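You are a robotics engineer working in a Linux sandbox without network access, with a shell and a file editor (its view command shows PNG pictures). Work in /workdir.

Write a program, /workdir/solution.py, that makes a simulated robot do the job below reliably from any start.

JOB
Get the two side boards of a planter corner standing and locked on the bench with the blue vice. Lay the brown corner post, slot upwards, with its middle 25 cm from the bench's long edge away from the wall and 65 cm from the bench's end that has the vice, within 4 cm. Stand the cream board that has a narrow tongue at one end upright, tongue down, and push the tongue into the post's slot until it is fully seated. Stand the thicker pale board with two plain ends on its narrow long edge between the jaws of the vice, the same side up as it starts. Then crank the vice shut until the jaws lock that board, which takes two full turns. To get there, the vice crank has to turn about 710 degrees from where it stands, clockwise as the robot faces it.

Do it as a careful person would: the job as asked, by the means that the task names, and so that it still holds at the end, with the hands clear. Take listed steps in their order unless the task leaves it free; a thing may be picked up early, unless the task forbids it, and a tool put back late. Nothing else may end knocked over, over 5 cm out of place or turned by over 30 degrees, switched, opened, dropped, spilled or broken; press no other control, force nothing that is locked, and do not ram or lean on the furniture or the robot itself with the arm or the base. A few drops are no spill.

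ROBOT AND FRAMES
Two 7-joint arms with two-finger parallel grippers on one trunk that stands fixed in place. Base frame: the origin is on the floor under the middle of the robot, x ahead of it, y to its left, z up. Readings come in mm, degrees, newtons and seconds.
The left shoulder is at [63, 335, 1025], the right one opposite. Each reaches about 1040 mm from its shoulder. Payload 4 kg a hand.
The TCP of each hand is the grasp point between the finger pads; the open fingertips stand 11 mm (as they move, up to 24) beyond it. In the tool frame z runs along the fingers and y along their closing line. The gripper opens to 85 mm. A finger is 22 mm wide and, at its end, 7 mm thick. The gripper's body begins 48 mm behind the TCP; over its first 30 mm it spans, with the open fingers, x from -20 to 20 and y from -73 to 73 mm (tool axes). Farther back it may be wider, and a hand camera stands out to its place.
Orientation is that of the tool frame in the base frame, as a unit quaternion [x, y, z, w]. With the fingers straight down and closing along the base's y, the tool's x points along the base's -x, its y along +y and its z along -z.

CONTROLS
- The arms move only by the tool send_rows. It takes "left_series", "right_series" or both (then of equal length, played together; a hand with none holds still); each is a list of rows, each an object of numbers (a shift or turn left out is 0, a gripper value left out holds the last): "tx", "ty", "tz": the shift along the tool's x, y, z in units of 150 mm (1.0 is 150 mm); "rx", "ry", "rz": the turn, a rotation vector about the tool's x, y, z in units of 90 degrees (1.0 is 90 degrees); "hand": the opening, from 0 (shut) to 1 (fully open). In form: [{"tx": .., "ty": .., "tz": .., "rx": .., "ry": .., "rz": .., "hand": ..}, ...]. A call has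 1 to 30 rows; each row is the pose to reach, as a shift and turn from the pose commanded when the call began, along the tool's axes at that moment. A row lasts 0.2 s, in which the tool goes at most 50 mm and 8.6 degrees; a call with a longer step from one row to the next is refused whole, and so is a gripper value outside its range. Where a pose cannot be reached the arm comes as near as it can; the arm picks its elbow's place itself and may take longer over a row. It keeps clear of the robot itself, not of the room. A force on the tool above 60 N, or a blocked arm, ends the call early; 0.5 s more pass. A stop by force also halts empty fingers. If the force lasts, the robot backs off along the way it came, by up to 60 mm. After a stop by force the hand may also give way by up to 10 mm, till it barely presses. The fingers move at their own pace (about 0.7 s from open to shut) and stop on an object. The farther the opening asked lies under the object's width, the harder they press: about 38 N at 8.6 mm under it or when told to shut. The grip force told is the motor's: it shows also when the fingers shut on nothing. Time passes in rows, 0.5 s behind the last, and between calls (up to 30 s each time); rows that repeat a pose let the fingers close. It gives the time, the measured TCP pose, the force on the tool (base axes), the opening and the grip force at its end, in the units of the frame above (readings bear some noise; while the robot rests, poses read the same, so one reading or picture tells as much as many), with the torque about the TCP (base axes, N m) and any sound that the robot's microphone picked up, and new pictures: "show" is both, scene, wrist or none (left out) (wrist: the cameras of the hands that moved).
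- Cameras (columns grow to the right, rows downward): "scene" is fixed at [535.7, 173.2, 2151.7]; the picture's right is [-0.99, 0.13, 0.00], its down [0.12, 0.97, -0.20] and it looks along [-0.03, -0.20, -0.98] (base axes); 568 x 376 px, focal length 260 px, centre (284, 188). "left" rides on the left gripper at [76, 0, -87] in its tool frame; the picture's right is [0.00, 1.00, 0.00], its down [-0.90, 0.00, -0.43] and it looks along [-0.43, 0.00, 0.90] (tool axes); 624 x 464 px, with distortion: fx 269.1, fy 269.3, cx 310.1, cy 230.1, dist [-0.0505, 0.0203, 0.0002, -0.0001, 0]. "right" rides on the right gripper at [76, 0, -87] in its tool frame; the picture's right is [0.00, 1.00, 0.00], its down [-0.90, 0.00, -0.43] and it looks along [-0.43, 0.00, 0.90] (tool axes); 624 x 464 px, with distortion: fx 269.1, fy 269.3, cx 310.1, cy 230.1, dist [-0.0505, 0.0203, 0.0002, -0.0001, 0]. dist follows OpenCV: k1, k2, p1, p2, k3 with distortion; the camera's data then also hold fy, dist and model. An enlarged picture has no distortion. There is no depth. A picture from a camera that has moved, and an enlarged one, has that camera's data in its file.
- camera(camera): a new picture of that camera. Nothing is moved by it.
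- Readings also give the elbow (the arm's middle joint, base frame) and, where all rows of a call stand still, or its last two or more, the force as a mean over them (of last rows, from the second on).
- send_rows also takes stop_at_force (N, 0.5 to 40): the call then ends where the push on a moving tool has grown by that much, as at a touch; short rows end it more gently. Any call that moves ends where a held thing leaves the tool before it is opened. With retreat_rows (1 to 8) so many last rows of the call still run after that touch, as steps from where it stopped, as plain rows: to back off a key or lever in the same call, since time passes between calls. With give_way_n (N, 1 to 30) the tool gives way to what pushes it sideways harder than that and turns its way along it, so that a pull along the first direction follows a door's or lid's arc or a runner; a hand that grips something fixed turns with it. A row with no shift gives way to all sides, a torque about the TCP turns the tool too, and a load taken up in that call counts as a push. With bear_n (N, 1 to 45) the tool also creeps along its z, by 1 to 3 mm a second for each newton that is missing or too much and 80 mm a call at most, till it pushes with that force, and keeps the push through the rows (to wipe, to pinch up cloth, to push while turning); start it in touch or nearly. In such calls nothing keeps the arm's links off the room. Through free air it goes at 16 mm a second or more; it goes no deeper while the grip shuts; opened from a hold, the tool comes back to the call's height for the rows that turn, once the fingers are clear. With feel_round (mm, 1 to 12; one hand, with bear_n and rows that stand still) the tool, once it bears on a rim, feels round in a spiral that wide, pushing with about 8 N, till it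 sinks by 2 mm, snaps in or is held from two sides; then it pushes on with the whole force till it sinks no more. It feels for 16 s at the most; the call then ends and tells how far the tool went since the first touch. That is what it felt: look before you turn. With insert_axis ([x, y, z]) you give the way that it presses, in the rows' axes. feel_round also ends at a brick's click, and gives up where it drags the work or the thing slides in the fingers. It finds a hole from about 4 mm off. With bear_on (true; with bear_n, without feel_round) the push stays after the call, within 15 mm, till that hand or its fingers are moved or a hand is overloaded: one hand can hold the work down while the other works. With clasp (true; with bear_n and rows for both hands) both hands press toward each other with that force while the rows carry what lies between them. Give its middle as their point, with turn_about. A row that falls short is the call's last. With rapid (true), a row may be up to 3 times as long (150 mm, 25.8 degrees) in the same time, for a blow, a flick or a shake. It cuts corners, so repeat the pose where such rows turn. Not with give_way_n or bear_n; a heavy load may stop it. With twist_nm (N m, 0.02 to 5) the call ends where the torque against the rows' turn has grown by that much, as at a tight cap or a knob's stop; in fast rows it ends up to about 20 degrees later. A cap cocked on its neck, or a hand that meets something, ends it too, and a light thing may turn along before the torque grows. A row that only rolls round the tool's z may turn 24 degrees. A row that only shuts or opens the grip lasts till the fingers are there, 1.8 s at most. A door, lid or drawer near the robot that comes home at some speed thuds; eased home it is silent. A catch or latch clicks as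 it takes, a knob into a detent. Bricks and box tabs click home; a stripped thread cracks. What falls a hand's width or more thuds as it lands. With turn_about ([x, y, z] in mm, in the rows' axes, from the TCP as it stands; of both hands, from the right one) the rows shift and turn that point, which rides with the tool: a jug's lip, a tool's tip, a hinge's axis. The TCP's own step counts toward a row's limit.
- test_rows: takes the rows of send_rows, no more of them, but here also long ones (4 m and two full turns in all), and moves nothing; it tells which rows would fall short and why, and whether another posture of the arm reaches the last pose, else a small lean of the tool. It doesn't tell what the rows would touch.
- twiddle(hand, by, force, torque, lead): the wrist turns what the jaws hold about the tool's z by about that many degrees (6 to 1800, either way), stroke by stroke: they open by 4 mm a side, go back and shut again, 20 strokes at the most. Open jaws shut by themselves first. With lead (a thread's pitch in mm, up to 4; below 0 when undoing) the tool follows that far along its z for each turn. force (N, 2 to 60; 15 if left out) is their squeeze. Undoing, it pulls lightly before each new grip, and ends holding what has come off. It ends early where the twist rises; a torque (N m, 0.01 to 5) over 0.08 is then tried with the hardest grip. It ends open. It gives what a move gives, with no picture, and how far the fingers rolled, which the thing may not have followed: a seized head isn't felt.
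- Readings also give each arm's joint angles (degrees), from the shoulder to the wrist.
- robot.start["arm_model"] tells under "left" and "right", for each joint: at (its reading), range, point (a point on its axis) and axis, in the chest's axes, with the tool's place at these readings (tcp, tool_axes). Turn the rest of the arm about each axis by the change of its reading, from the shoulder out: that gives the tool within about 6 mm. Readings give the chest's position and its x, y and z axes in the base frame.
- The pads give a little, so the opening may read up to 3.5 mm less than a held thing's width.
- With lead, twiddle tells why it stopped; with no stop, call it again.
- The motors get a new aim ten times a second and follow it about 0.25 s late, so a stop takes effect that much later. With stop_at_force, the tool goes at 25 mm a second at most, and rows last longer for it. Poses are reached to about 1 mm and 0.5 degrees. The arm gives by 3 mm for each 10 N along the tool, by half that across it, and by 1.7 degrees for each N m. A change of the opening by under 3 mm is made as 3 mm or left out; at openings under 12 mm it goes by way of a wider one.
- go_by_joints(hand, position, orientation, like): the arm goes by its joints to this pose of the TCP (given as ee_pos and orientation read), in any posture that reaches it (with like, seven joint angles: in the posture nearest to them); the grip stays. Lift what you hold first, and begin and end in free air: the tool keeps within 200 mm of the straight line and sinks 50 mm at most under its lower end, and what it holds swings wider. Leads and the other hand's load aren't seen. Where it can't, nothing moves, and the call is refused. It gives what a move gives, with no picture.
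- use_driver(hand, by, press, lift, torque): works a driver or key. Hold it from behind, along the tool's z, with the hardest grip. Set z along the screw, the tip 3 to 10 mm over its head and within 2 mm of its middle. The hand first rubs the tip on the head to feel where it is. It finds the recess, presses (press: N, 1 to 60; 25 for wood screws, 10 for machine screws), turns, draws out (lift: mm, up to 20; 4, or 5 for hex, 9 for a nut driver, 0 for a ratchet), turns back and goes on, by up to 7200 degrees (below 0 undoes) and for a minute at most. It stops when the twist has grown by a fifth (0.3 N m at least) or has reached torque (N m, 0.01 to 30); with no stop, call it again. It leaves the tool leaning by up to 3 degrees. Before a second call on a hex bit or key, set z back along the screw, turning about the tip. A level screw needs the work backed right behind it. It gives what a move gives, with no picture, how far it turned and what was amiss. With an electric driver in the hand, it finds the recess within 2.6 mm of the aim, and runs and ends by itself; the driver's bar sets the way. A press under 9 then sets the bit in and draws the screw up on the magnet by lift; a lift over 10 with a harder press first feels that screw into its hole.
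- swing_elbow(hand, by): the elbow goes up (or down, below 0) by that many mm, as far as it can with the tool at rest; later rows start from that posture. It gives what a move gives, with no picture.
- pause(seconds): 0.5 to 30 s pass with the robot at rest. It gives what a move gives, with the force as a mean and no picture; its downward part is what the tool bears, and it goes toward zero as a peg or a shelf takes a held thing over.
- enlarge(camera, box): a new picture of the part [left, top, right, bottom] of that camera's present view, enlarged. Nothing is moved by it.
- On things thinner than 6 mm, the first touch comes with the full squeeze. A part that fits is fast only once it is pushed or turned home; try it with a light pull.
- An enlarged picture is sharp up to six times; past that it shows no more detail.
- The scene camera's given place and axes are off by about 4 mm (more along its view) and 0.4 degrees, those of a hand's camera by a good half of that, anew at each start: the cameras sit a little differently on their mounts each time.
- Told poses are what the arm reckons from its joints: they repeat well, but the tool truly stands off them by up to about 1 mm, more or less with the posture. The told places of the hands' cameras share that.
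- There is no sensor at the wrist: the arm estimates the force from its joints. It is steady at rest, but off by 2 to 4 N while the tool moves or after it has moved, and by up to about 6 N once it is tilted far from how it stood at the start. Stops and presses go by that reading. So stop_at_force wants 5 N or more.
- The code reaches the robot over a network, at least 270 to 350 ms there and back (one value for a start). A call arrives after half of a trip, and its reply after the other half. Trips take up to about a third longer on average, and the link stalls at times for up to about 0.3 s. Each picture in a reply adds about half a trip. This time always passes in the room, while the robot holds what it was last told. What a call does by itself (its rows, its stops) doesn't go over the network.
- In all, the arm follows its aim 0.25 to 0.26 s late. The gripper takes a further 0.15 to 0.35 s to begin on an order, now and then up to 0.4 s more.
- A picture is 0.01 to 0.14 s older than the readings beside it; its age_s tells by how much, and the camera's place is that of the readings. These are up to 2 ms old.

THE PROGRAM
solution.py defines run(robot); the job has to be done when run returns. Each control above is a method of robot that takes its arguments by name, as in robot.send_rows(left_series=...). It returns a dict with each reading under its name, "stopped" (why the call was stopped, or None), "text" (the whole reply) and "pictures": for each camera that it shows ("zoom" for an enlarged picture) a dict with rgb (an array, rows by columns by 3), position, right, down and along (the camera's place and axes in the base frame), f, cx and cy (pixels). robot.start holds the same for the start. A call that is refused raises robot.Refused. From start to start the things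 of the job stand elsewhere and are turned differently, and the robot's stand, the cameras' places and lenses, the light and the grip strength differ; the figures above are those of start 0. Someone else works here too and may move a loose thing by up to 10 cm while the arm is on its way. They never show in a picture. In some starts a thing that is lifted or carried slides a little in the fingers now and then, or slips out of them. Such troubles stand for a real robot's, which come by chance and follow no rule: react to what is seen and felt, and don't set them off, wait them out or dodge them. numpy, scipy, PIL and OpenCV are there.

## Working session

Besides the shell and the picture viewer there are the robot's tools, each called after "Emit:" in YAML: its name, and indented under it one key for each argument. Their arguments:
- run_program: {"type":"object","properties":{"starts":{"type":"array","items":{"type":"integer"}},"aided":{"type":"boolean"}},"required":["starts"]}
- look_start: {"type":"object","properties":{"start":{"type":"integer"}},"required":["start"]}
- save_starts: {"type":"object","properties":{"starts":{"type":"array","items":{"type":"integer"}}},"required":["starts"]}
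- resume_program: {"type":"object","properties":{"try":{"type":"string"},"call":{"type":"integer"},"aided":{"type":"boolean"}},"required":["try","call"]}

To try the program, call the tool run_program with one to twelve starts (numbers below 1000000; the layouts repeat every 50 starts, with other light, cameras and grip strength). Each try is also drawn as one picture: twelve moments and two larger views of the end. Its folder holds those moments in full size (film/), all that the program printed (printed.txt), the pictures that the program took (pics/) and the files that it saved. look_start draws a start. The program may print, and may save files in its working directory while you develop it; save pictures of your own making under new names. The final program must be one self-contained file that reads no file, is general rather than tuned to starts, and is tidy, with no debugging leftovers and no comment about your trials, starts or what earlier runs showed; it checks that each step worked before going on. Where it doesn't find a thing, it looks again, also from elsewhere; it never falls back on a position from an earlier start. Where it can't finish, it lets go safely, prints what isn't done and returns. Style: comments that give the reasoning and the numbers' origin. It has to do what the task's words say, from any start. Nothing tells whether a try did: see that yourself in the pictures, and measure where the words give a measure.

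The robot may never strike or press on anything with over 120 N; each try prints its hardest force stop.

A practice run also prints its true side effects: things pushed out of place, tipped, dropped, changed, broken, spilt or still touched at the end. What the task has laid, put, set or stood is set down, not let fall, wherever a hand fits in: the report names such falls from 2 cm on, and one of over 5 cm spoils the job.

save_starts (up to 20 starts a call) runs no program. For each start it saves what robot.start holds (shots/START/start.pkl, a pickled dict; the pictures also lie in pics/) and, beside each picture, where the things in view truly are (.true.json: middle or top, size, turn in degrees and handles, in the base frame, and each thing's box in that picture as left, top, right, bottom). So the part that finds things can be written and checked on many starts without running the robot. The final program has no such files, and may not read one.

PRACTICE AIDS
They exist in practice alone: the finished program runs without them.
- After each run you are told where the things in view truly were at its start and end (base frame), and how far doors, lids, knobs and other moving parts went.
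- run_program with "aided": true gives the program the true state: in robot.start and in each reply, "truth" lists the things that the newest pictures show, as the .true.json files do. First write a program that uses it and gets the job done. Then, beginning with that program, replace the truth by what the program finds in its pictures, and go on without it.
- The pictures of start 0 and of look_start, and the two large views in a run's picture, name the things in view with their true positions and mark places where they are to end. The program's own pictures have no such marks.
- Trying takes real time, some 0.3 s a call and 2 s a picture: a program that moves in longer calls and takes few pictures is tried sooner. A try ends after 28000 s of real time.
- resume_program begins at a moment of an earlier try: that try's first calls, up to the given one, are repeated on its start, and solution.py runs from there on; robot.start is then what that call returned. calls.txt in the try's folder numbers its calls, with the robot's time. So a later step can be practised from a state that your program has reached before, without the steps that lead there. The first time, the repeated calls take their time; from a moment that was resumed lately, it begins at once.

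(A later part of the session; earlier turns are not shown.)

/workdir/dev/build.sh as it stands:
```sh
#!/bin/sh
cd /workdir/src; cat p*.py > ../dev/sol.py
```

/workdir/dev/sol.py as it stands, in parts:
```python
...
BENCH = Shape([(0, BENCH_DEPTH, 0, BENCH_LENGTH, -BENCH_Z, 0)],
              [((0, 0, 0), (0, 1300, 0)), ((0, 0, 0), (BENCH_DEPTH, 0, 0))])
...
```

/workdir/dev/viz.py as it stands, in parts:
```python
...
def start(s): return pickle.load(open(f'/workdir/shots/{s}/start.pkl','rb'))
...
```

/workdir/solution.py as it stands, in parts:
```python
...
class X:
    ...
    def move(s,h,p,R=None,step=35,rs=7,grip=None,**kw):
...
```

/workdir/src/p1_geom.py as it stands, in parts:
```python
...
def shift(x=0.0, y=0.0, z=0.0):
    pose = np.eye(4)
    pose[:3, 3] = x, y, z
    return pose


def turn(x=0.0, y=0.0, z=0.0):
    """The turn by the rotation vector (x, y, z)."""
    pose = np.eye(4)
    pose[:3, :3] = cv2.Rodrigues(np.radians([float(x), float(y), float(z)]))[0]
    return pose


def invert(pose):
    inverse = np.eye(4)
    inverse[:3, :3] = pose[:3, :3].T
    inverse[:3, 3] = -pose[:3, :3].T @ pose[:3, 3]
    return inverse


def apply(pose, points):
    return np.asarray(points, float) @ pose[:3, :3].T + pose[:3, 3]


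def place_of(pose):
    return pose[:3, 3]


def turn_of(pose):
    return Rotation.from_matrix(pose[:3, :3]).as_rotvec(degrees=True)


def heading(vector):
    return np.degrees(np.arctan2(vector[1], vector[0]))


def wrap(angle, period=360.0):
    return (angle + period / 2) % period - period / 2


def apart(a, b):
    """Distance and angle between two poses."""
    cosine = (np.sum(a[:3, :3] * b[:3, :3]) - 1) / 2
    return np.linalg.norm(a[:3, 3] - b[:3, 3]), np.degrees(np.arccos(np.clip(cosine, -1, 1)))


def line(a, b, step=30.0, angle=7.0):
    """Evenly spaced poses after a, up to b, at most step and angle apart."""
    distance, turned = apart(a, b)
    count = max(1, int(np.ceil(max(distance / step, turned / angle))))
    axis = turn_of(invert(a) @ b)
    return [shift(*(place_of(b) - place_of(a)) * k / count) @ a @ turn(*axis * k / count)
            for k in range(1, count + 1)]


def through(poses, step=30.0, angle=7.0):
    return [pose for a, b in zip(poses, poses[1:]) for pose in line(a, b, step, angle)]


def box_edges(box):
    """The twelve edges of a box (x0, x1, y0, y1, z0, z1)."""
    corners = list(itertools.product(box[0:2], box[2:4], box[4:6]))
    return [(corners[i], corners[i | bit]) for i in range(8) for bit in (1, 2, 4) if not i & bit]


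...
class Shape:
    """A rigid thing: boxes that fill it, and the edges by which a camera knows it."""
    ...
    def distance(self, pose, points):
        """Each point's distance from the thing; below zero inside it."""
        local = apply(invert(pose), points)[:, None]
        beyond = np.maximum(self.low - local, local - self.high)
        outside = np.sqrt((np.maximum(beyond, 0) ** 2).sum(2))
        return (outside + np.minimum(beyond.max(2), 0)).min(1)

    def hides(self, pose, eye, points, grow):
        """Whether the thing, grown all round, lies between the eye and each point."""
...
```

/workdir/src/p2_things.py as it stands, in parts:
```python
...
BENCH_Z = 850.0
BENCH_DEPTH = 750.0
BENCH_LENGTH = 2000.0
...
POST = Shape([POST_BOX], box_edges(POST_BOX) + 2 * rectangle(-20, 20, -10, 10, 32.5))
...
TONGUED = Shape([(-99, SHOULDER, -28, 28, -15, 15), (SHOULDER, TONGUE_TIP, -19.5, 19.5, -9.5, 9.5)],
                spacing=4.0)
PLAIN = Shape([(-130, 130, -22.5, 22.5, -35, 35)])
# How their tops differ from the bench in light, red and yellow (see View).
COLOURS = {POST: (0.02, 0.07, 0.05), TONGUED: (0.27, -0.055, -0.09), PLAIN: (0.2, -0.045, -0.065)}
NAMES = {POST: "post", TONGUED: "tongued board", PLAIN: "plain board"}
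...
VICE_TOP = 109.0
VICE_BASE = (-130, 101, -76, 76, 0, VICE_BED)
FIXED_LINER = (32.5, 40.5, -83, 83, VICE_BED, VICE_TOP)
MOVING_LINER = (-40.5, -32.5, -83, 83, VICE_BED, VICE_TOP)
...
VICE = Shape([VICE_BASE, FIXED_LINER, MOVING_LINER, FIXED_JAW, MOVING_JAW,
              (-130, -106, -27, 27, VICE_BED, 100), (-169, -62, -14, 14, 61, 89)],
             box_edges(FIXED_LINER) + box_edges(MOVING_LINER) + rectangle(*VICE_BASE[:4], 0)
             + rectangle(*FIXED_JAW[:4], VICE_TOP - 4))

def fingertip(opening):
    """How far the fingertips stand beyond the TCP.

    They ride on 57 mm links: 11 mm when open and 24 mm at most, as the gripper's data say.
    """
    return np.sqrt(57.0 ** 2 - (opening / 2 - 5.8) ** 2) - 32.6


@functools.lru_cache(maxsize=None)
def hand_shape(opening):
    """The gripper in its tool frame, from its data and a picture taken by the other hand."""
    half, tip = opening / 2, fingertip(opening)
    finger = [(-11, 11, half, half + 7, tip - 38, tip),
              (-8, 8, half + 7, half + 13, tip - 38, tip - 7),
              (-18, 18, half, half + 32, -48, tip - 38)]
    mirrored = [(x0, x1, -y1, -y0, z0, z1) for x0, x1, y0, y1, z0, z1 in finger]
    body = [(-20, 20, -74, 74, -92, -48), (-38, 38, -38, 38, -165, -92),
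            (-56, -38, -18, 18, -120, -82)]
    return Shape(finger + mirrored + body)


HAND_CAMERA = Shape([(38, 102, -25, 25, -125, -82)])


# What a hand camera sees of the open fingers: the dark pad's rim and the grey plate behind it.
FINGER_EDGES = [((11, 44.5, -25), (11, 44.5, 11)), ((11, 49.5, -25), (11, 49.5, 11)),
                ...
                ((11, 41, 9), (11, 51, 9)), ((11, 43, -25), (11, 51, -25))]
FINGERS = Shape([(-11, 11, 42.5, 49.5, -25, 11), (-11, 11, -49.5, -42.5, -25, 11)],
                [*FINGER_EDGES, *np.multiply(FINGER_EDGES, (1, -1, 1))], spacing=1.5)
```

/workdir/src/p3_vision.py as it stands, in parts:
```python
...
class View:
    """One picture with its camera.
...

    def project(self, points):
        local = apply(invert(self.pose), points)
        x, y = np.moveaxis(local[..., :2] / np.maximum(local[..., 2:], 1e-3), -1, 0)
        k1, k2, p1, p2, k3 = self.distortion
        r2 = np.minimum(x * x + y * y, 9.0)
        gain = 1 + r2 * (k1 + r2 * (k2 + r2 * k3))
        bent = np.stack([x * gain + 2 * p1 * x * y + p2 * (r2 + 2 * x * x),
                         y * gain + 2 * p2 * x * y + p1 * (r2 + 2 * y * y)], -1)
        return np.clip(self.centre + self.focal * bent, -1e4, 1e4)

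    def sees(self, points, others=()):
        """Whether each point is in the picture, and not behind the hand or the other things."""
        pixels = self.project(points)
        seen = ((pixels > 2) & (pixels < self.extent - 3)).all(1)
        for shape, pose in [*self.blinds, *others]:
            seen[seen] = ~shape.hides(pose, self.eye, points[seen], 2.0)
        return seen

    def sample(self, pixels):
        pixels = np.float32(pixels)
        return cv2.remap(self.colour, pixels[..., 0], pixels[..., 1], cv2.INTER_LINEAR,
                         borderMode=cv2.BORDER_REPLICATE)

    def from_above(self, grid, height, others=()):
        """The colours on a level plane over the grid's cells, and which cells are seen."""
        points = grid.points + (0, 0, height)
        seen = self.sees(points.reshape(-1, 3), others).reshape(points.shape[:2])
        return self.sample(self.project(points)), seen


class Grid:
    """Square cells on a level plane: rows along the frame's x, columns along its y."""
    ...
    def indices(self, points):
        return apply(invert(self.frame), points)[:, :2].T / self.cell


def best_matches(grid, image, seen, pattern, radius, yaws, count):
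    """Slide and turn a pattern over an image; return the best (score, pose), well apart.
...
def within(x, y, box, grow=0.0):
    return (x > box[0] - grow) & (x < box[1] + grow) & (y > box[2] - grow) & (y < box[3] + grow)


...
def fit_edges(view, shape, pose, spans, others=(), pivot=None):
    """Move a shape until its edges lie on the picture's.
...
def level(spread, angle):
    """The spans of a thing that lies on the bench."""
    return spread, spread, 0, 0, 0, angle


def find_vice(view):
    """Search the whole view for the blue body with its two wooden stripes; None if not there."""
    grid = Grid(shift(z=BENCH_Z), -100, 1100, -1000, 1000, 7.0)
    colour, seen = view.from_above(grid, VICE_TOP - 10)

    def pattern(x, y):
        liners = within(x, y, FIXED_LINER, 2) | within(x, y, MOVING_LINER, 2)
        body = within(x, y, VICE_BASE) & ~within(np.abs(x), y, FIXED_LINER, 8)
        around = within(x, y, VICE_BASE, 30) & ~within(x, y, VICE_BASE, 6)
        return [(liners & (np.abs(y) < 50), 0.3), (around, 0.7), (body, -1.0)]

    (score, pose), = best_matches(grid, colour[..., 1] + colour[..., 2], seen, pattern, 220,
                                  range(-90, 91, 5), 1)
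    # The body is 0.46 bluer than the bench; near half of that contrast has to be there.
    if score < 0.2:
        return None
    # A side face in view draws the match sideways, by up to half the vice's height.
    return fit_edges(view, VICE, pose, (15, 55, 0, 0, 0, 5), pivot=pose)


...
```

```bash
cd /workdir; python3 - <<'E'
p='src/p3_vision.py'; s=open(p).read()
a=s.index('def find_vice(view):')
s=s[:a]+'''def best_of(found):
    """The most credible of some (match score, fit), or None if none is credible.

    On the right thing, score and support both lie near 0.85. A fit that is partly out of
    sight has had fewer chances to fail, so it counts less.
    """
    def credit(pair):
        score, fit = pair
        return (min(score, 1) + fit.support) / 2 * min(1, 0.6 + fit.in_sight / 2)

    best = max(found, key=credit, default=None)
    return best[1] if best and credit(best) > 0.5 and best[1].support > 0.55 else None


def find_vice(view, grid, others=()):
    """Search the grid for the blue body with its two wooden stripes."""
    colour, seen = view.from_above(grid, VICE_TOP - 10, others)

    def pattern(x, y):
        liners = within(x, y, FIXED_LINER, 2) | within(x, y, MOVING_LINER, 2)
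        body = within(x, y, VICE_BASE) & ~within(np.abs(x), y, FIXED_LINER, 8)
        around = within(x, y, VICE_BASE, 30) & ~within(x, y, VICE_BASE, 6)
        return [(liners & (np.abs(y) < 50), 0.3), (around, 0.7), (body, -1.0)]

    # The body is 0.46 bluer than the bench. A side face in view draws the match sideways, by
    # up to half the vice's height.
    warmth = (colour[..., 1] + colour[..., 2]) / 0.46
    return best_of([(score, fit_edges(view, VICE, pose, (15, 55, 0, 0, 0, 5), others, pivot=pose))
                    for score, pose in best_matches(grid, warmth, seen, pattern, 220,
                                                    range(-90, 91, 5), 3) if score > 0.4])


def find_crank(views, vice):
    """The crank's angle from the top: where a warm stripe shows the wooden handle in all views."""
    angles = np.arange(-180, 180, 2.0)
    total = np.zeros(len(angles))
    for view in views:
        for k, angle in enumerate(angles):
            axis = apply(handle_pose(vice, angle), np.outer(np.linspace(-30, 30, 12), (1, 0, 0)))
            across = np.cross(vice[:3, 0], axis[0] - view.eye)
            offsets = np.outer((-22, -17, -7, 0, 7, 17, 22), across / np.linalg.norm(across))
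            points = axis + offsets[:, None]
            if view.sees(points[3]).all():
                warmth = view.sample(view.project(points))[..., 1:].sum(2).mean(1)
                total[k] += warmth[2:5].mean() - max(warmth[:2].mean(), warmth[5:].mean())
    # The handle is about 0.2 warmer than the floor or the robot behind it.
    return angles[total.argmax()] if total.max() > 0.1 else None


def bench_colour(view, bench, others=()):
    """The bare wood fills most of any view of the bench top, so it is the median there."""
    colour, seen = view.from_above(Grid(bench, 20, BENCH_DEPTH - 100, 20, 1400, 10.0), 0, others)
    return np.median(colour[seen], 0) if seen.any() else np.zeros(3)


def find_part(view, part, bench, grid, others):
    """Search the grid for a part that lies as it should."""
    length, width, height = part.size
    colour, seen = view.from_above(grid, height, others)
    # Shade changes the light but hardly the hue, so the light counts a quarter. Overexposure
    # changes how far a colour lies from the bench's, but little in which direction.
    wanted = np.multiply(COLOURS[part], (0.25, 1, 1))
    found = (colour - bench_colour(view, bench, others)) * (0.25, 1, 1)
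    along = found @ wanted / np.linalg.norm(wanted)
    cosine = along / (np.linalg.norm(found, axis=2) + 1e-6)
    likeness = np.clip(along / np.linalg.norm(wanted) / 0.8, 0, 1) * np.clip((cosine - 0.6) * 4, 0, 1)

    def pattern(x, y):
        x, y = np.abs(x) - length / 2, np.abs(y) - width / 2
        return [((x < 0) & (y < 0), 1.0), ((x < 0) & (y > 6) & (y < 30), -0.5),
                ((x > 6) & (x < 30) & (y < 0), -0.5)]

    fits = []
    for score, pose in best_matches(grid, likeness, seen, pattern, length / 2 + 40, range(0, 180, 6), 3):
        for end in (0, 180) if part is TONGUED else (0,):
            guess = pose @ shift(z=height / 2) @ turn(z=end)
            if score > 0.3:
                fits.append((score, fit_edges(view, part, guess, (30, 25, 0, 0, 0, 7), others, guess)))
    return best_of(fits)
'''
open(p,'w').write(s)
p='src/p2_things.py'; s=open(p).read()
s=s.replace("COLOURS = {POST: (0.02, 0.07, 0.05), TONGUED: (0.27, -0.055, -0.09), PLAIN: (0.2, -0.045, -0.065)}","COLOURS = {POST: (0.02, 0.075, 0.055), TONGUED: (0.28, -0.055, -0.09), PLAIN: (0.24, -0.045, -0.065)}")
s=s.replace('''

def fingertip(''','''
# The crank, in the vice's frame: its axis' height, its radius, and all that its arm sweeps.
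CRANK_Z = 75.0
CRANK_RADIUS = 85.0
CRANK_SWEEP = Shape([(-181, -131, -100, 100, CRANK_Z - 100, CRANK_Z + 100)])
HANDLE = Shape([(-40, 40, -12, 12, -12, 12)])


def handle_pose(vice, angle):
    """The middle of the handle, with the crank turned that far clockwise from the top."""
    return vice @ shift(-221, 0, CRANK_Z) @ turn(x=angle) @ shift(z=CRANK_RADIUS) @ turn(x=-angle)


def fingertip(''')
a=s.index('@functools.lru_cache'); b=s.index('# What a hand camera sees')
s=s[:a]+'''@functools.lru_cache(maxsize=None)
def fingers(opening):
    """Both fingers in the tool frame: plate, its thicker back, and the links that carry it."""
    half, tip = opening / 2, fingertip(opening)
    finger = [(-11, 11, half, half + 7, tip - 38, tip),
              (-8, 8, half + 7, half + 13, tip - 38, tip - 7),
              (-18, 18, half, half + 32, -48, tip - 38)]
    return Shape(finger + [(x0, x1, -y1, -y0, z0, z1) for x0, x1, y0, y1, z0, z1 in finger])


# The rest of the hand, from the gripper's data and a picture taken by the other hand.
OPEN = 85
PALM_BOXES = [(-20, 20, -74, 74, -92, -48), (-38, 38, -38, 38, -165, -92), (-56, -38, -18, 18, -120, -82)]
PALM = Shape(PALM_BOXES)
HAND = Shape(PALM_BOXES + [(38, 102, -25, 25, -125, -82)])      # with its camera

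'''+s[b:]
s=s.replace("FINGERS = Shape([(-11, 11, 42.5, 49.5, -25, 11), (-11, 11, -49.5, -42.5, -25, 11)],\n                [","FINGERTIPS = Shape([(-11, 11, 42.5, 49.5, -25, 11), (-11, 11, -49.5, -42.5, -25, 11)],\n                   [")
open(p,'w').write(s)

p='src/p1_geom.py'; s=open(p).read()
a=s.index('def line(a, b'); b=s.index('def through(')
s=s[:a]+'''def line(a, b, step=30.0, angle=7.0):
    """Evenly spaced poses after a, up to b, at most step and angle apart.

    The turn is split into one about the vertical and the rest, so a level y axis (the line
    along which the fingers close) stays level all the way.
    """
    yaw = wrap(heading(b[:, 1]) - heading(a[:, 1]))
    rest = turn_of(invert(turn(z=yaw) @ a) @ b)
    turned = np.linalg.norm(a[:3, :3] @ rest + (0, 0, yaw))
    count = max(1, int(np.ceil(max(apart(a, b)[0] / step, turned / angle))))
    poses = []
    for share in np.arange(1, count + 1) / count:
        poses.append(turn(z=yaw * share) @ a @ turn(*rest * share))
        poses[-1][:3, 3] = place_of(a) + share * (place_of(b) - place_of(a))
    return poses


'''+s[b:]
s=s.replace('''        local = apply(invert(pose), points)[:, None]
        beyond = np.maximum(self.low - local, local - self.high)
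        outside = np.sqrt((np.maximum(beyond, 0) ** 2).sum(2))
        return (outside + np.minimum(beyond.max(2), 0)).min(1)
''','''        local = apply(invert(pose), points).T
        distance = np.full(len(points), np.inf)
        for low, high in zip(self.low, self.high):
            beyond = np.maximum(low[:, None] - local, local - high[:, None])
            outside = np.sqrt((np.maximum(beyond, 0) ** 2).sum(0))
            distance = np.minimum(distance, outside + np.minimum(beyond.max(0), 0))
        return distance
''')
open(p,'w').write(s)
E
cat > src/p4_world.py <<'E'


# ---------------------------------------------------------------------------- the world

class Clutter:
    """Whatever else stands on the bench: the space that no view has shown to be empty."""

    CELL = 10.0
    LEVELS = np.arange(0, 270, 10.0)

    def __init__(self, bench):
        self.grid = Grid(bench, -100, BENCH_DEPTH + 150, -100, 1600, self.CELL)
        self.on_top = within(self.grid.x, self.grid.y, (0, BENCH_DEPTH, 0, BENCH_LENGTH), -15)
        self.bench = bench
        self.empty = np.zeros((*self.grid.x.shape, len(self.LEVELS)), bool)
        self.field = None

    def carve(self, view, known):
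        """Mark as empty what lies between the camera and bare wood, or a known thing."""
        colour, seen = view.from_above(self.grid, 0)
        off = colour - bench_colour(view, self.bench, known)
        # The grey things differ from the wood by 0.08 in hue, the black ones by 1 in light.
        bare = (np.hypot(off[..., 1], off[..., 2]) < 0.045) & (off[..., 0] > -0.6)
        for shape, pose in known:
            bare |= shape.hides(pose, view.eye, self.grid.points.reshape(-1, 3), 10).reshape(bare.shape)
        # Knots and spots of paint are under 30 mm wide; they are part of the wood.
        bare = ~ndimage.binary_opening(~(bare & seen), np.ones((3, 3))) & self.on_top
        points = self.grid.points.reshape(-1, 3)
        for k, height in enumerate(self.LEVELS):
            stretch = (view.eye[2] - BENCH_Z) / max(view.eye[2] - BENCH_Z - height, 1)
            cells = self.grid.indices(view.eye + (points - view.eye) * stretch)
            self.empty[..., k] |= ndimage.map_coordinates(bare, cells, order=0).reshape(bare.shape)
        # Things stand on the bench and overhang by a plug's length at most.
        feet = ndimage.binary_opening(~self.empty[..., 0] & self.on_top, np.ones((3, 3)))
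        solid = ~self.empty & ndimage.binary_dilation(feet, iterations=4)[..., None]
        solid = np.minimum(solid, np.flip(np.maximum.accumulate(np.flip(solid, 2), 2), 2))
        solid[self.grid.x > BENCH_DEPTH] = True     # the wall
        self.solid = np.pad(solid, ((0, 0), (0, 0), (0, 12)))
        self.field = None

    def distance(self, points):
        if self.field is None:
            self.field = (ndimage.distance_transform_edt(~self.solid) - 0.5) * self.CELL
        cells = [*self.grid.indices(points), (points[:, 2] - BENCH_Z) / self.CELL]
        return ndimage.map_coordinates(self.field, cells, order=1, mode="nearest")


class World:
    """Where the things are, or would be after some step."""

    def __init__(self, clutter, poses):
        self.clutter = clutter
        self.poses = poses

    def __getitem__(self, shape):
        return self.poses[shape]

    def after(self, shape, pose):
        return World(self.clutter, {**self.poses, shape: pose})

    def around(self, *left_out):
        """The things on the bench that can hide another, as (shape, pose)."""
        return [(shape, pose) for shape, pose in self.poses.items()
                if shape in (VICE, *NAMES) and shape not in left_out]

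    def distance(self, points, ignore=()):
        distance = self.clutter.distance(points)
        for shape, pose in self.poses.items():
            if shape not in ignore:
                distance = np.minimum(distance, shape.distance(pose, points))
        return distance

    def gap(self, shape, poses, ignore=()):
        """The least room that a shape has at any of these poses."""
        return self.distance(np.vstack([apply(pose, shape.skin) for pose in poses]), ignore).min()
E
cat > src/p5_arm.py <<'E'


# ---------------------------------------------------------------------------- the arms

# Free travel happens with the TCP this high. It may sink by 50 mm there, and the tallest thing
# is the seated board, at 225 mm over the bench.
TRAVEL_Z = BENCH_Z + 370
HAND_LENGTH = 310.0     # from the wrist to the TCP
WRIST_REACH = 730.0     # from the shoulder to the wrist, stretched
LINK_RADIUS = 55.0


class Trouble(Exception):
    """A step failed in a way that a new look and a new plan may mend."""


def hand_pose(x, y, z, yaw, tilt):
    """Fingers down, then tilted toward yaw. The camera is on the side that yaw points to."""
    return shift(x, y, z) @ turn(z=yaw) @ turn(x=180) @ turn(y=tilt)


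class Chain:
    """An arm's joints. Rows move them by the least change, which is foreseen here."""

    def __init__(self, start, side):
        model = start["arm_model"][side]
        chest = shift(*start["chest position"])
        chest[:3, :3] = np.transpose(start["chest axes"])
        tool = shift(*model["tcp"])
        tool[:3, :3] = Rotation.from_matrix(np.transpose(model["tool_axes"])).as_matrix()
        self.tool = chest @ tool
        self.zero = np.array(model["at"], float)
        self.low, self.high = np.transpose(model["range"])
        self.points = apply(chest, model["point"])
        self.axes = np.array(model["axis"]) @ chest[:3, :3].T
        self.axes /= np.linalg.norm(self.axes, axis=1)[:, None]
        self.twists = np.zeros((7, 4, 4))
        self.twists[:, :3, :3] = np.cross(np.eye(3), self.axes[:, None])
        self.twists[:, :3, 3] = np.cross(self.points, self.axes)
        self.squares = self.twists @ self.twists
        self.shoulder = np.array([*self.points[0, :2], self.points[1, 2]])

    def forward(self, joints):
        """For rows of joint angles: the tool's pose, and each joint's point and axis."""
        angles = np.radians(joints - self.zero)[..., None, None]
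        frames = np.eye(4) + np.sin(angles) * self.twists + (1 - np.cos(angles)) * self.squares
        for k in range(1, 7):
            frames[:, k] = frames[:, k - 1] @ frames[:, k]
        turns = frames[..., :3, :3]
        points = (turns @ self.points[..., None])[..., 0] + frames[..., :3, 3]
        return frames[:, 6] @ self.tool, points, (turns @ self.axes[..., None])[..., 0]

    def settle(self, joints, pose, rounds):
        """Damped least squares toward a pose; the joints, and whether each row got there."""
        for _ in range(rounds):
            tool, points, axes = self.forward(joints)
            rest = pose[:3, :3] @ tool[:, :3, :3].transpose(0, 2, 1)
            error = np.hstack([(place_of(pose) - tool[:, :3, 3]) / HAND_LENGTH,
                               (rest - rest.transpose(0, 2, 1))[:, [2, 0, 1], [1, 2, 0]] / 2])
            levers = (tool[:, None, :3, 3] - points) / HAND_LENGTH
            slopes = np.concatenate([np.cross(axes, levers), axes], 2)
            normal = slopes.transpose(0, 2, 1) @ slopes + 1e-3 * np.eye(6)
            step = np.degrees(slopes @ np.linalg.solve(normal, error[..., None]))[..., 0]
            step /= np.maximum(1, np.abs(step).max(1, keepdims=True) / 25)
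            joints = np.clip(joints + step, self.low, self.high)
        return joints, (np.linalg.norm(error, axis=1) < 0.02) & (np.trace(rest, axis1=1, axis2=2) > 2)

    def postures(self, pose):
        """Elbow-up postures that reach a pose, with the elbow swung more or less to a side."""
        wrist = apply(pose, (0, 0, -HAND_LENGTH)) - self.shoulder
        toward = self.axes[0, 2] * heading(wrist)
        seeds = [(toward - swing, 25, swing, 75, 0, 60, roll)
                 for swing in (0, -35, 35, -70, 70) for roll in (-120, 0, 120)]
        joints, reached = self.settle(np.array(seeds, float), pose, 14)
        return joints[reached]

    def trace(self, joints, poses):
        """Follow the poses from several postures; the tracks of those that get through."""
        tracks = np.empty((len(joints), 0, 7))
        for pose in poses:
            moved, reached = self.settle(joints, pose, 3)
            # At a limit, or where a joint has to race, the real arm leaves the foreseen way.
            reached &= (self.room(moved).min(1) > 3) & (np.abs(moved - joints).max(1) < 45)
            joints = moved[reached]
            tracks = np.concatenate([tracks[reached], joints[:, None]], 1)
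            if not len(joints):
                break
        return tracks

    def room(self, joints):
        return np.minimum(joints - self.low, self.high - joints)

    def spine(self, track):
        """Points along the links from the upper arm to the hand, for each posture of a track."""
        tool, points, _ = self.forward(track)
        ends = [points[:, 1], points[:, 3], points[:, 5], tool[:, :3, 3] - 200 * tool[:, :3, 2]]
        return np.vstack([a + share * (b - a) for a, b in zip(ends, ends[1:])
                          for share in (0.4, 0.6, 0.8, 1)])

    def stretch(self, pose):
        return np.linalg.norm(apply(pose, (0, 0, -HAND_LENGTH)) - self.shoulder)

    def in_reach(self, pose):
        """The pose, moved level as little as it takes for the elbow to be well inside its range."""
        wrist = apply(pose, (0, 0, -HAND_LENGTH)) - self.shoulder
        radius = np.hypot(*wrist[:2])
        limits = np.sqrt(np.maximum(np.square((290, WRIST_REACH - 15)) - wrist[2] ** 2, 0))
        return shift(*wrist[:2] * (np.clip(radius, *limits) / radius - 1)) @ pose

    def raised(self, pose):
        return self.in_reach(shift(z=max(0, TRAVEL_Z - pose[2, 3])) @ pose)


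class Arm(Chain):
    """One arm of the robot, with its latest readings and its camera."""

    def __init__(self, robot, side):
        super().__init__(robot.start, side)
        self.robot, self.side = robot, side
        self.correction = np.eye(4)
        self.read(robot.start)

    def read(self, reply):
        def get(name):
            return reply[f"{self.side}_{name}"]

        self.pose = shift(*get("ee_pos"))
        self.pose[:3, :3] = Rotation.from_quat(get("orientation")).as_matrix()
        self.joints = np.array(get("joint angles"), float)
        self.force = np.array(get("ft_force"), float)
        self.opening = get("gripper_width")
        self.squeeze = get("gripper_force")
        self.stopped = reply.get("stopped")
        return reply

    def rows(self, poses, base):
        steps = [invert(base) @ pose for pose in poses]
        return [dict(zip(("tx", "ty", "tz", "rx", "ry", "rz"),
                         map(float, (*place_of(step) / 150, *turn_of(step) / 90)))) for step in steps]

    def send(self, rows, **options):
        return self.read(self.robot.send_rows(**{f"{self.side}_series": rows}, **options))

    def go(self, *waypoints, step=30.0, **options):
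        """Move through the waypoints in straight lines; False if something stopped the hand."""
        poses = through([self.pose, *waypoints], step)
        for first in range(0, len(poses), 30):
            self.send(self.rows(poses[first:first + 30], self.pose), **options)
            if self.stopped:
                return False
            distance, angle = apart(self.pose, poses[first:first + 30][-1])
            if distance > 8 or angle > 3:
                raise Trouble(f"the {self.side} arm fell short by {distance:.0f} mm")
        return True

    def can_follow(self, waypoints):
        """The robot's own verdict, which knows its body better than the chain does."""
        poses = through([self.pose, *waypoints], 100.0, 25.0)[:30]
        reply = self.robot.test_rows(**{f"{self.side}_series": self.rows(poses, self.pose)})
        return not reply.get(f"{self.side} hand would fall short")

    def set_fingers(self, opening):
        self.send([{"hand": min(1.0, opening / OPEN)}])

    def rise(self):
        if self.pose[2, 3] < TRAVEL_Z - 10 and not self.go(self.raised(self.pose)):
            raise Trouble(f"the {self.side} hand met something on its way up")

    def travel(self, pose, posture=None):
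        """Go by the joints to a raised pose. A long swing is made in stages that keep high."""
        self.rise()
        posture = self.postures(pose)[0] if posture is None else posture
        if np.abs(posture - self.joints).max() < 3:
            return
        for stages in (1, 2, 4):
            try:
                for joints in np.linspace(self.joints, posture, stages + 1)[1:]:
                    aim = self.forward(joints[None])[0][0]
                    aim[2, 3] = max(aim[2, 3], TRAVEL_Z)
                    self.read(self.robot.go_by_joints(
                        hand=self.side, position=place_of(aim).tolist(), like=joints.tolist(),
                        orientation=Rotation.from_matrix(aim[:3, :3]).as_quat().tolist()))
                break
            except self.robot.Refused as refusal:
                print("refused", stages, refusal)
                continue
        if apart(self.pose, pose)[0] > 10:
            raise Trouble(f"the {self.side} arm found no way to its next place")

    def look(self, also_hidden_by=()):
        picture = self.read(self.robot.camera(camera=self.side))["pictures"][self.side]
        hand = [(PALM, self.pose), (fingers(round(min(self.opening, OPEN))), self.pose)]
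        return View(picture, self.correction, [*hand, *also_hidden_by])

    def calibrate(self):
        """Find how the camera sits on its mount, from where it sees the open fingertips.

        It is off by some 2 mm, and the post leaves only 2.5 mm on either side.
        """
        view = self.look()
        view.blinds = []
        fit = fit_edges(view, FINGERTIPS, self.pose, (7, 7, 7, 0, 0, 0), pivot=self.pose)
        if fit.support > 0.6:
            self.correction = self.correction @ invert(view.pose) @ self.pose @ invert(fit.pose) @ view.pose
        return fit.support > 0.6

    def viewpoint(self, target, aside=0.0, back=60.0):
        """A raised pose from which the camera looks at a point of the bench."""
        toward = target[:2] - self.shoulder[:2]
        yaw = heading(toward) + aside
        radius = np.clip(np.linalg.norm(toward) - back, 320, 620)
        x, y = self.shoulder[:2] + radius * np.array([np.cos(np.radians(yaw)), np.sin(np.radians(yaw))])
        # The camera looks 25 degrees below the fingers, from about 110 mm over the TCP.
        beyond = np.linalg.norm(toward) - radius - 30
        tilt = 25 + np.degrees(np.arctan2(beyond, TRAVEL_Z + 110 - BENCH_Z))
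        return hand_pose(x, y, TRAVEL_Z, yaw - aside, tilt)
E
sh dev/build.sh; cd dev; python3 - <<'E'
from viz import *
d=start(0)
for side in ('left','right'):
    c=Chain(d,side); print(c.points,c.axes.round(2)[0],c.shoulder,apply(c.tool,(0,0,-310)))
p=hand_pose(600,-100,900,20,20); t=time.time(); J=c.postures(p); print(J,time.time()-t)
t=time.time(); T=c.trace(J,line(p,hand_pose(500,-400,1000,120,0),50,15)); print(T.shape,T[:,-1],time.time()-t)
E
```

```text
[[  60.   329.9  896.3]
 [  62.7  334.5 1024.7]
 [  94.7  323.1 1232.4]
 [ 119.6  301.1 1440.3]
 [ 275.   181.5 1511.4]
 [ 355.8  123.3 1547.4]
 [ 355.9  123.1 1380. ]] [ 0.  0. -1.] [  60.   329.9 1024.7] [ 355.7  123.1 1547.9]
[[  59.8 -330.1  896.3]
 [  62.3 -334.8 1024.7]
 [  74.4 -335.7 1234.8]
 [  80.3 -325.3 1445. ]
 [ 248.  -221.8 1512.9]
 [ 334.7 -171.7 1547.5]
 [ 334.6 -171.5 1380. ]] [0. 0. 1.] [  59.8 -330.1 1024.7] [ 334.6 -171.6 1548. ]
[[   8.2   35.5  -24.2   92.9   27.1   36.6  -25.4]
 [  24.5   32.9    1.4   93.6    0.7   33.5   -4. ]
 [  41.8   34.7   28.4   94.4  -26.6   36.6   18.5]
 [   5.4   36.5  -28.9   92.7   31.8   37.8  -29. ]
 [  19.2   33.3   -6.7   93.4    9.2   33.9  -11. ]
 [  45.4   35.7   34.2   94.5  -32.2   38.1   22.9]
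 [   3.5   37.3  -32.2   92.7   35.1   38.8  -31.5]
 [  29.3   32.9    8.8   93.8   -6.9   33.7    2.3]
 [  43.6   35.2   31.3   94.4  -29.4   37.3   20.7]
 [ -13.4   78.2 -103.2   92.    94.9   92.4  -59. ]
 [ -13.8   56.   -73.8   92.    72.1   63.   -54.7]
 [  64.8   54.8   78.8   95.2  -70.2   63.7   48.1]
 [  65.    75.5  105.2   95.3  -89.8   91.2   52.1]] 0.0041599273681640625
(11, 7, 7) [[ -48.4   36.3  -67.4   87.7   33.9   78.8   98.3]
 [ -30.6   24.3  -31.6   88.3   13.1   71.2  117. ]
 [  -4.2   20.9    7.    89.3   -2.6   69.9  131.7]
 [ -49.9   39.2  -72.6   87.6   37.6   81.    95. ]
 [ -37.9   27.1  -43.8   88.    19.3   72.7  111.4]
 [   1.    21.    14.4   89.6   -5.5   70.1  134.4]
 [ -50.6   41.2  -76.    87.6   40.1   82.7   92.9]
 [ -23.4   22.5  -20.6   88.6    8.2   70.4  121.5]
 [  -1.6   20.9   10.8   89.4   -4.1   70.   133.1]
 [ -49.2   62.5 -105.3   87.6   62.2  104.7   74.2]
 [  32.5   31.4   66.6   90.7  -29.3   77.5  157.7]] 0.007001161575317383
```

```bash
cd /workdir; python3 - <<'E'
p='src/p5_arm.py'; s=open(p).read()
a=s.index('    def look(self, also'); b=s.index('    def viewpoint(')
s=s[:a]+'''    def look(self):
        """A new picture. The camera sits some 2 mm off its told place, and the post leaves only
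        2.5 mm on either side, so every sight of the open fingertips is used to correct that."""
        picture = self.read(self.robot.camera(camera=self.side))["pictures"][self.side]
        if self.opening > OPEN - 1:
            view = View(picture)
            fit = fit_edges(view, FINGERTIPS, self.pose, (7, 7, 7, 0, 0, 0), pivot=self.pose)
            if fit.support > 0.7:
                self.offsets.append((place_of(self.pose) - place_of(fit.pose)) @ view.pose[:3, :3])
        hand = [(PALM, self.pose), (fingers(round(min(self.opening, OPEN))), self.pose)]
        return View(picture, shift(*np.median(self.offsets or [(0, 0, 0)], 0)), hand)

'''+s[b:]
s=s.replace("        self.correction = np.eye(4)\n","        self.offsets = []\n")
open(p,'w').write(s)
E
cat > src/p7_survey.py <<'E'


# ---------------------------------------------------------------------------- looking

class Workplace:
    """The robot's two arms and what they know of the bench."""

    def __init__(self, robot):
        self.robot = robot
        self.arms = [Arm(robot, "left"), Arm(robot, "right")]
        self.facing = 0.0               # the way across the bench, once that is known
        self.scene_error = np.zeros(3)
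        self.world = None
        self.crank = None

    def park(self, arm):
        """Swing an arm out along the bench's edge, clear of the other arm and the scene camera."""
        yaw = np.clip(self.facing + 90 * np.sign(arm.shoulder[1]), -130, 130)
        yaw = np.sign(arm.shoulder[1]) * max(90, abs(yaw))
        arm.travel(shift(*arm.shoulder[:2]) @ turn(z=yaw) @ hand_pose(340, 0, TRAVEL_Z, 0, 0))

    def send_out(self, arm, pose, posture=None):
        for other in self.arms:
            if other is not arm:
                self.park(other)
        arm.travel(pose, posture)

    def scene(self):
        for arm in self.arms:
            self.park(arm)
        view = View(self.robot.camera(camera="scene")["pictures"]["scene"])
        view.move(-self.scene_error)
        return view

    def views_of(self, point):
        """Hand camera views of a point: by the nearer arm first, then from elsewhere."""
        near, far = sorted(self.arms, key=lambda arm: np.linalg.norm(point - arm.shoulder))
        for arm, aside, back in ((near, 0, 60), (near, 15, 180), (far, 0, 60)):
            self.send_out(arm, arm.viewpoint(point, aside, back))
            yield arm.look()

    def find_vice_roughly(self):
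        """In the first picture, else with the arms out of the way, else with the hand cameras."""
        def views():
            yield View(self.robot.start["pictures"]["scene"])
            yield self.scene()
            for y in (-450, 0, 450):
                yield next(self.views_of(np.array([600, y, BENCH_Z])))

        grid = Grid(shift(z=BENCH_Z), 0, 1000, -900, 900, 7.0)
        for view in views():
            if fit := find_vice(view, grid):
                return fit.pose
        raise Trouble("the vice is nowhere to be seen")

    def survey(self):
        """Find the vice, the bench's edges, the three parts and the room between the rest."""
        vice = self.find_vice_roughly()
        self.facing = heading(vice[:, 0])
        scene = self.scene()
        views = []
        for view in self.views_of(apply(vice, (-60, 60, 0))):
            views.append(view)
            if fit := find_vice(view, Grid(vice, -300, 300, -300, 300, 5.0)):
                break
        else:
            raise Trouble("the hand cameras do not find the vice")
        vice = fit.pose
        # The scene camera is off by up to 15 mm on the bench; the vice shows by how much.
        seen = fit_edges(scene, VICE, vice, level(20, 2))
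        if seen.support > 0.6:
            self.scene_error += place_of(seen.pose) - place_of(vice)
            scene.move(place_of(vice) - place_of(seen.pose))

        # The vice is bolted on square and flush with the front edge; the end is searched widely.
        bench = vice @ shift(VICE_BASE[0], -200)
        support = 0
        for view, spans in ((scene, (30, 90, 0, 0, 0, 3)), (views[-1], (10, 90, 0, 0, 0, 0.2))):
            fit = fit_edges(view, BENCH, bench, spans, [(VICE, vice)], pivot=vice)
            if fit.support > 0.5:
                bench, support = fit.pose, fit.support
        if not support:
            raise Trouble("the bench's edges are not to be seen")

        self.crank = find_crank([scene, *views], vice)
        self.world = World(Clutter(bench), {BENCH: bench, VICE: vice, CRANK_SWEEP: vice})
        for part in NAMES:
            self.search(part, scene, views)
        for view in (scene, *views):
            self.world.clutter.carve(view, self.world.around())
        self.dump = (scene, views)

    def spot(self, part, view, near=None):
        """Look for a part in a view: within 20 cm of a pose, or all over the bench."""
        bench = self.world[BENCH]
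        if near is None:
            grid = Grid(bench, -150, BENCH_DEPTH + 50, 0, 1700, 6.0)
        else:
            grid = Grid(shift(*near[:2, 3], BENCH_Z), -330, 330, -330, 330, 5.0)
        fit = find_part(view, part, bench, grid, self.world.around(part))
        if fit:
            self.world.poses[part] = fit.pose
        return fit

    def search(self, part, scene, views):
        """Find a part anywhere on the bench and make sure of it with a hand camera."""
        if fit := self.spot(part, scene):
            for view in self.views_of(place_of(fit.pose)):
                views.append(view)
                if self.spot(part, view, fit.pose):
                    return
        for along in (450, 800, 1150):
            for view in self.views_of(apply(self.world[BENCH], (280, along, 0))):
                views.append(view)
                if self.spot(part, view):
                    return
        raise Trouble(f"the {NAMES[part]} is nowhere to be seen")
E
python3 - <<'E'
p='/workdir/src/p3_vision.py'; s=open(p).read()
s=s.replace('''    def project(self, points):''','''    def move(self, by):
        self.pose = shift(*by) @ self.pose
        self.eye = place_of(self.pose)

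    def project(self, points):''')
open(p,'w').write(s)
E
cat > dev/r1.py <<'E'

def run(robot):
    import pickle,time
    t=time.time()
    w=Workplace(robot); w.survey()
    scene,views=w.dump
    names={BENCH:'bench',VICE:'vice',CRANK_SWEEP:'sweep',POST:'post',PLAIN:'plain',TONGUED:'tongued'}
    def pack(v): d=dict(v.__dict__); d['colour']=np.float16(d['colour']); d['blinds']=[p for _,p in v.blinds][:1]; return d
    pickle.dump(dict(poses={names[k]:v for k,v in w.world.poses.items()},views=[pack(v) for v in [scene,*views]],crank=w.crank),open('survey.pkl','wb'))
    print('crank',w.crank,'views',len(views),'t',round(time.time()-t))
E
sh dev/build.sh; cat dev/sol.py dev/r1.py > solution.py
```

```text
(no output)
```

Emit:
run_program:
  starts: [0,13]

```text
start 0: the program crashed; ended at 24 s after 5 calls; force stops 0; side effects: none; picture: runs/012_start0/film.png
truly, at the start (base frame, mm): mortised post middle [518.0, 122.0, 882.0], turned -98.0 degrees; joinery bench top top [830.0, 500.0, 850.0], turned -90.0 degrees; tenoned rail middle [686.0, 471.0, 865.0], turned 115.0 degrees; mortise top [518.0, 122.0, 875.0], turned -98.0 degrees; door rail middle [768.0, -23.0, 885.0], turned -133.0 degrees; vice jaws top [586.0, -280.0, 900.0], turned -90.0 degrees; vice crank middle [399.0, -280.0, 974.0], turned to 0.0 degrees (shut 0.0, open 1800.0); vice jaw middle [536.0, -280.0, 930.0], slid to 0.0 (shut 0.0, open 50.0)
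truly, at the end (base frame, mm): mortised post middle [518.0, 122.0, 882.0], turned -98.0 degrees; joinery bench top top [830.0, 500.0, 850.0], turned -90.0 degrees; tenoned rail middle [686.0, 471.0, 865.0], turned 115.0 degrees; mortise top [518.0, 122.0, 875.0], turned -98.0 degrees; door rail middle [768.0, -23.0, 885.0], turned -133.0 degrees; vice jaws top [586.0, -280.0, 900.0], turned -90.0 degrees; vice crank middle [399.0, -280.0, 974.0], turned to 0.0 degrees (shut 0.0, open 1800.0); vice jaw middle [536.0, -280.0, 930.0], slid to 0.0 (shut 0.0, open 50.0)
truly, parts that move: vice crank turns from 0 (shut) to 1800 (open) degrees: 0 at the start, 0 to 0 on the way, 0 at the end; vice jaw slides from 0 (shut) to 50 (open) mm: 0 at the start, 0 to 0 on the way, 0 at the end
Traceback (most recent call last):
  File "solution.py", line 893, in run
    w=Workplace(robot); w.survey()
                        ~~~~~~~~^^
  File "solution.py", line 833, in survey
    for view in self.views_of(apply(vice, (-60, 60, 0))):
                ~~~~~~~~~~~~~^^^^^^^^^^^^^^^^^^^^^^^^^^^
  File "solution.py", line 811, in views_of
    yield arm.look()
          ~~~~~~~~^^
  File "solution.py", line 753, in look
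    picture = self.read(self.robot.camera(camera=self.side))["pictures"][self.side]
              ~~~~~~~~~^^^^^^^^^^^^^^^^^^^^^^^^^^^^^^^^^^^^^
  File "solution.py", line 687, in read
    self.pose = shift(*get("ee_pos"))
                       ~~~^^^^^^^^^^
  File "solution.py", line 685, in get
    return reply[f"{self.side}_{name}"]
           ~~~~~^^^^^^^^^^^^^^^^^^^^^^^
KeyError: 'right_ee_pos'

start 13: the program crashed; ended at 29 s after 6 calls; force stops 0; side effects: none; picture: runs/012_start13/film.png
truly, at the start (base frame, mm): mortised post middle [426.0, 429.0, 882.0], turned -144.0 degrees; joinery bench top top [233.0, 940.0, 850.0], turned -45.0 degrees; tenoned rail middle [26.0, 760.0, 865.0], turned -27.0 degrees; mortise top [426.0, 429.0, 875.0], turned -144.0 degrees; door rail middle [700.0, 522.0, 885.0], turned 44.0 degrees; vice jaws top [612.0, 216.0, 900.0], turned -45.0 degrees; vice crank middle [480.0, 84.0, 974.0], turned to 0.0 degrees (shut 0.0, open 1800.0); vice jaw middle [577.0, 181.0, 930.0], slid to 0.0 (shut 0.0, open 50.0)
truly, at the end (base frame, mm): mortised post middle [426.0, 429.0, 882.0], turned -144.0 degrees; joinery bench top top [233.0, 940.0, 850.0], turned -45.0 degrees; tenoned rail middle [26.0, 760.0, 865.0], turned -27.0 degrees; mortise top [426.0, 429.0, 875.0], turned -144.0 degrees; door rail middle [700.0, 522.0, 885.0], turned 44.0 degrees; vice jaws top [612.0, 216.0, 900.0], turned -45.0 degrees; vice crank middle [480.0, 84.0, 974.0], turned to 0.0 degrees (shut 0.0, open 1800.0); vice jaw middle [577.0, 181.0, 930.0], slid to 0.0 (shut 0.0, open 50.0)
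truly, parts that move: vice crank turns from 0 (shut) to 1800 (open) degrees: 0 at the start, 0 to 0 on the way, 0 at the end; vice jaw slides from 0 (shut) to 50 (open) mm: 0 at the start, 0 to 0 on the way, 0 at the end
Traceback (most recent call last):
  File "solution.py", line 893, in run
    w=Workplace(robot); w.survey()
                        ~~~~~~~~^^
  File "solution.py", line 833, in survey
    for view in self.views_of(apply(vice, (-60, 60, 0))):
                ~~~~~~~~~~~~~^^^^^^^^^^^^^^^^^^^^^^^^^^^
  File "solution.py", line 811, in views_of
    yield arm.look()
          ~~~~~~~~^^
  File "solution.py", line 753, in look
    picture = self.read(self.robot.camera(camera=self.side))["pictures"][self.side]
              ~~~~~~~~~^^^^^^^^^^^^^^^^^^^^^^^^^^^^^^^^^^^^^
  File "solution.py", line 687, in read
    self.pose = shift(*get("ee_pos"))
                       ~~~^^^^^^^^^^
  File "solution.py", line 685, in get
    return reply[f"{self.side}_{name}"]
           ~~~~~^^^^^^^^^^^^^^^^^^^^^^^
KeyError: 'left_ee_pos'
```

```bash
cd /workdir; sed -i 's/picture = self.read(self.robot.camera(camera=self.side))\["pictures"\]/picture = self.robot.camera(camera=self.side)["pictures"]/' src/p5_arm.py; sh dev/build.sh; cat dev/sol.py dev/r1.py > solution.py
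```

```text
(no output)
```

Emit:
run_program:
  starts: [0,13,31]

```text
start 0: the program ran to its end; ended at 62 s after 17 calls; force stops 0; side effects: none; picture: runs/013_start0/film.png
truly, at the start (base frame, mm): mortised post middle [518.0, 122.0, 882.0], turned -98.0 degrees; joinery bench top top [830.0, 500.0, 850.0], turned -90.0 degrees; tenoned rail middle [686.0, 471.0, 865.0], turned 115.0 degrees; mortise top [518.0, 122.0, 875.0], turned -98.0 degrees; door rail middle [768.0, -23.0, 885.0], turned -133.0 degrees; vice jaws top [586.0, -280.0, 900.0], turned -90.0 degrees; vice crank middle [399.0, -280.0, 974.0], turned to 0.0 degrees (shut 0.0, open 1800.0); vice jaw middle [536.0, -280.0, 930.0], slid to 0.0 (shut 0.0, open 50.0)
truly, at the end (base frame, mm): mortised post middle [518.0, 122.0, 882.0], turned -98.0 degrees; joinery bench top top [830.0, 500.0, 850.0], turned -90.0 degrees; tenoned rail middle [686.0, 471.0, 865.0], turned 115.0 degrees; mortise top [518.0, 122.0, 875.0], turned -98.0 degrees; door rail middle [768.0, -23.0, 885.0], turned -133.0 degrees; vice jaws top [586.0, -280.0, 900.0], turned -90.0 degrees; vice crank middle [399.0, -280.0, 974.0], turned to 0.0 degrees (shut 0.0, open 1800.0); vice jaw middle [536.0, -280.0, 930.0], slid to 0.0 (shut 0.0, open 50.0)
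truly, parts that move: vice crank turns from 0 (shut) to 1800 (open) degrees: 0 at the start, 0 to 0 on the way, 0 at the end; vice jaw slides from 0 (shut) to 50 (open) mm: 0 at the start, 0 to 0 on the way, 0 at the end; wax warmer switch turns from 0 (shut) to 90 (open) degrees: 0 at the start, 0 to 0 on the way, 0 at the end
crank -6.0 views 5 t 38

start 13: the program ran to its end; ended at 46 s after 15 calls; force stops 0; side effects: none; picture: runs/013_start13/film.png
truly, at the start (base frame, mm): mortised post middle [426.0, 429.0, 882.0], turned -144.0 degrees; joinery bench top top [233.0, 940.0, 850.0], turned -45.0 degrees; tenoned rail middle [26.0, 760.0, 865.0], turned -27.0 degrees; mortise top [426.0, 429.0, 875.0], turned -144.0 degrees; door rail middle [700.0, 522.0, 885.0], turned 44.0 degrees; vice jaws top [612.0, 216.0, 900.0], turned -45.0 degrees; vice crank middle [480.0, 84.0, 974.0], turned to 0.0 degrees (shut 0.0, open 1800.0); vice jaw middle [577.0, 181.0, 930.0], slid to 0.0 (shut 0.0, open 50.0)
truly, at the end (base frame, mm): mortised post middle [426.0, 429.0, 882.0], turned -144.0 degrees; joinery bench top top [233.0, 940.0, 850.0], turned -45.0 degrees; tenoned rail middle [26.0, 760.0, 865.0], turned -27.0 degrees; mortise top [426.0, 429.0, 875.0], turned -144.0 degrees; door rail middle [700.0, 522.0, 885.0], turned 44.0 degrees; vice jaws top [612.0, 216.0, 900.0], turned -45.0 degrees; vice crank middle [480.0, 84.0, 974.0], turned to 0.0 degrees (shut 0.0, open 1800.0); radio tuning knob middle [746.0, 738.0, 906.0], turned to 0.0 degrees (shut 0.0, open 270.0); radio volume knob middle [710.0, 768.0, 906.0], turned to 0.0 degrees (shut 0.0, open 270.0); vice jaw middle [577.0, 181.0, 930.0], slid to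 0.0 (shut 0.0, open 50.0); radio middle [703.0, 841.0, 946.0], turned -40.0 degrees
truly, parts that move: vice crank turns from 0 (shut) to 1800 (open) degrees: 0 at the start, 0 to 0 on the way, 0 at the end; vice jaw slides from 0 (shut) to 50 (open) mm: 0 at the start, 0 to 0 on the way, 0 at the end; radio tuning knob turns from 0 (shut) to 270 (open) degrees: 0 at the start, 0 to 0 on the way, 0 at the end; radio volume knob turns from 0 (shut) to 270 (open) degrees: 0 at the start, 0 to 0 on the way, 0 at the end
crank 0.0 views 4 t 30

start 31: the program ran to its end; ended at 49 s after 15 calls; force stops 0; side effects: none; picture: runs/013_start31/film.png
truly, at the start (base frame, mm): mortised post middle [678.0, 21.0, 882.0], turned -150.0 degrees; joinery bench top top [830.0, 500.0, 850.0], turned -90.0 degrees; tenoned rail middle [719.0, 280.0, 865.0], turned -89.0 degrees; mortise top [678.0, 21.0, 875.0], turned -150.0 degrees; door rail middle [921.0, 40.0, 885.0], turned 114.0 degrees; vice jaws top [586.0, -280.0, 900.0], turned -90.0 degrees; vice crank middle [399.0, -280.0, 974.0], turned to 0.0 degrees (shut 0.0, open 1800.0); vice jaw middle [536.0, -280.0, 930.0], slid to 0.0 (shut 0.0, open 50.0)
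truly, at the end (base frame, mm): mortised post middle [678.0, 21.0, 882.0], turned -150.0 degrees; joinery bench top top [830.0, 500.0, 850.0], turned -90.0 degrees; tenoned rail middle [719.0, 280.0, 865.0], turned -89.0 degrees; mortise top [678.0, 21.0, 875.0], turned -150.0 degrees; door rail middle [921.0, 40.0, 885.0], turned 114.0 degrees; vice jaws top [586.0, -280.0, 900.0], turned -90.0 degrees; vice crank middle [399.0, -280.0, 974.0], turned to 0.0 degrees (shut 0.0, open 1800.0); wax warmer plug middle [878.0, 360.0, 980.0], turned -90.0 degrees
truly, parts that move: vice crank turns from 0 (shut) to 1800 (open) degrees: 0 at the start, 0 to 0 on the way, 0 at the end; vice jaw slides from 0 (shut) to 50 (open) mm: 0 at the start, 0 to 0 on the way, 0 at the end
crank 0.0 views 4 t 31
```

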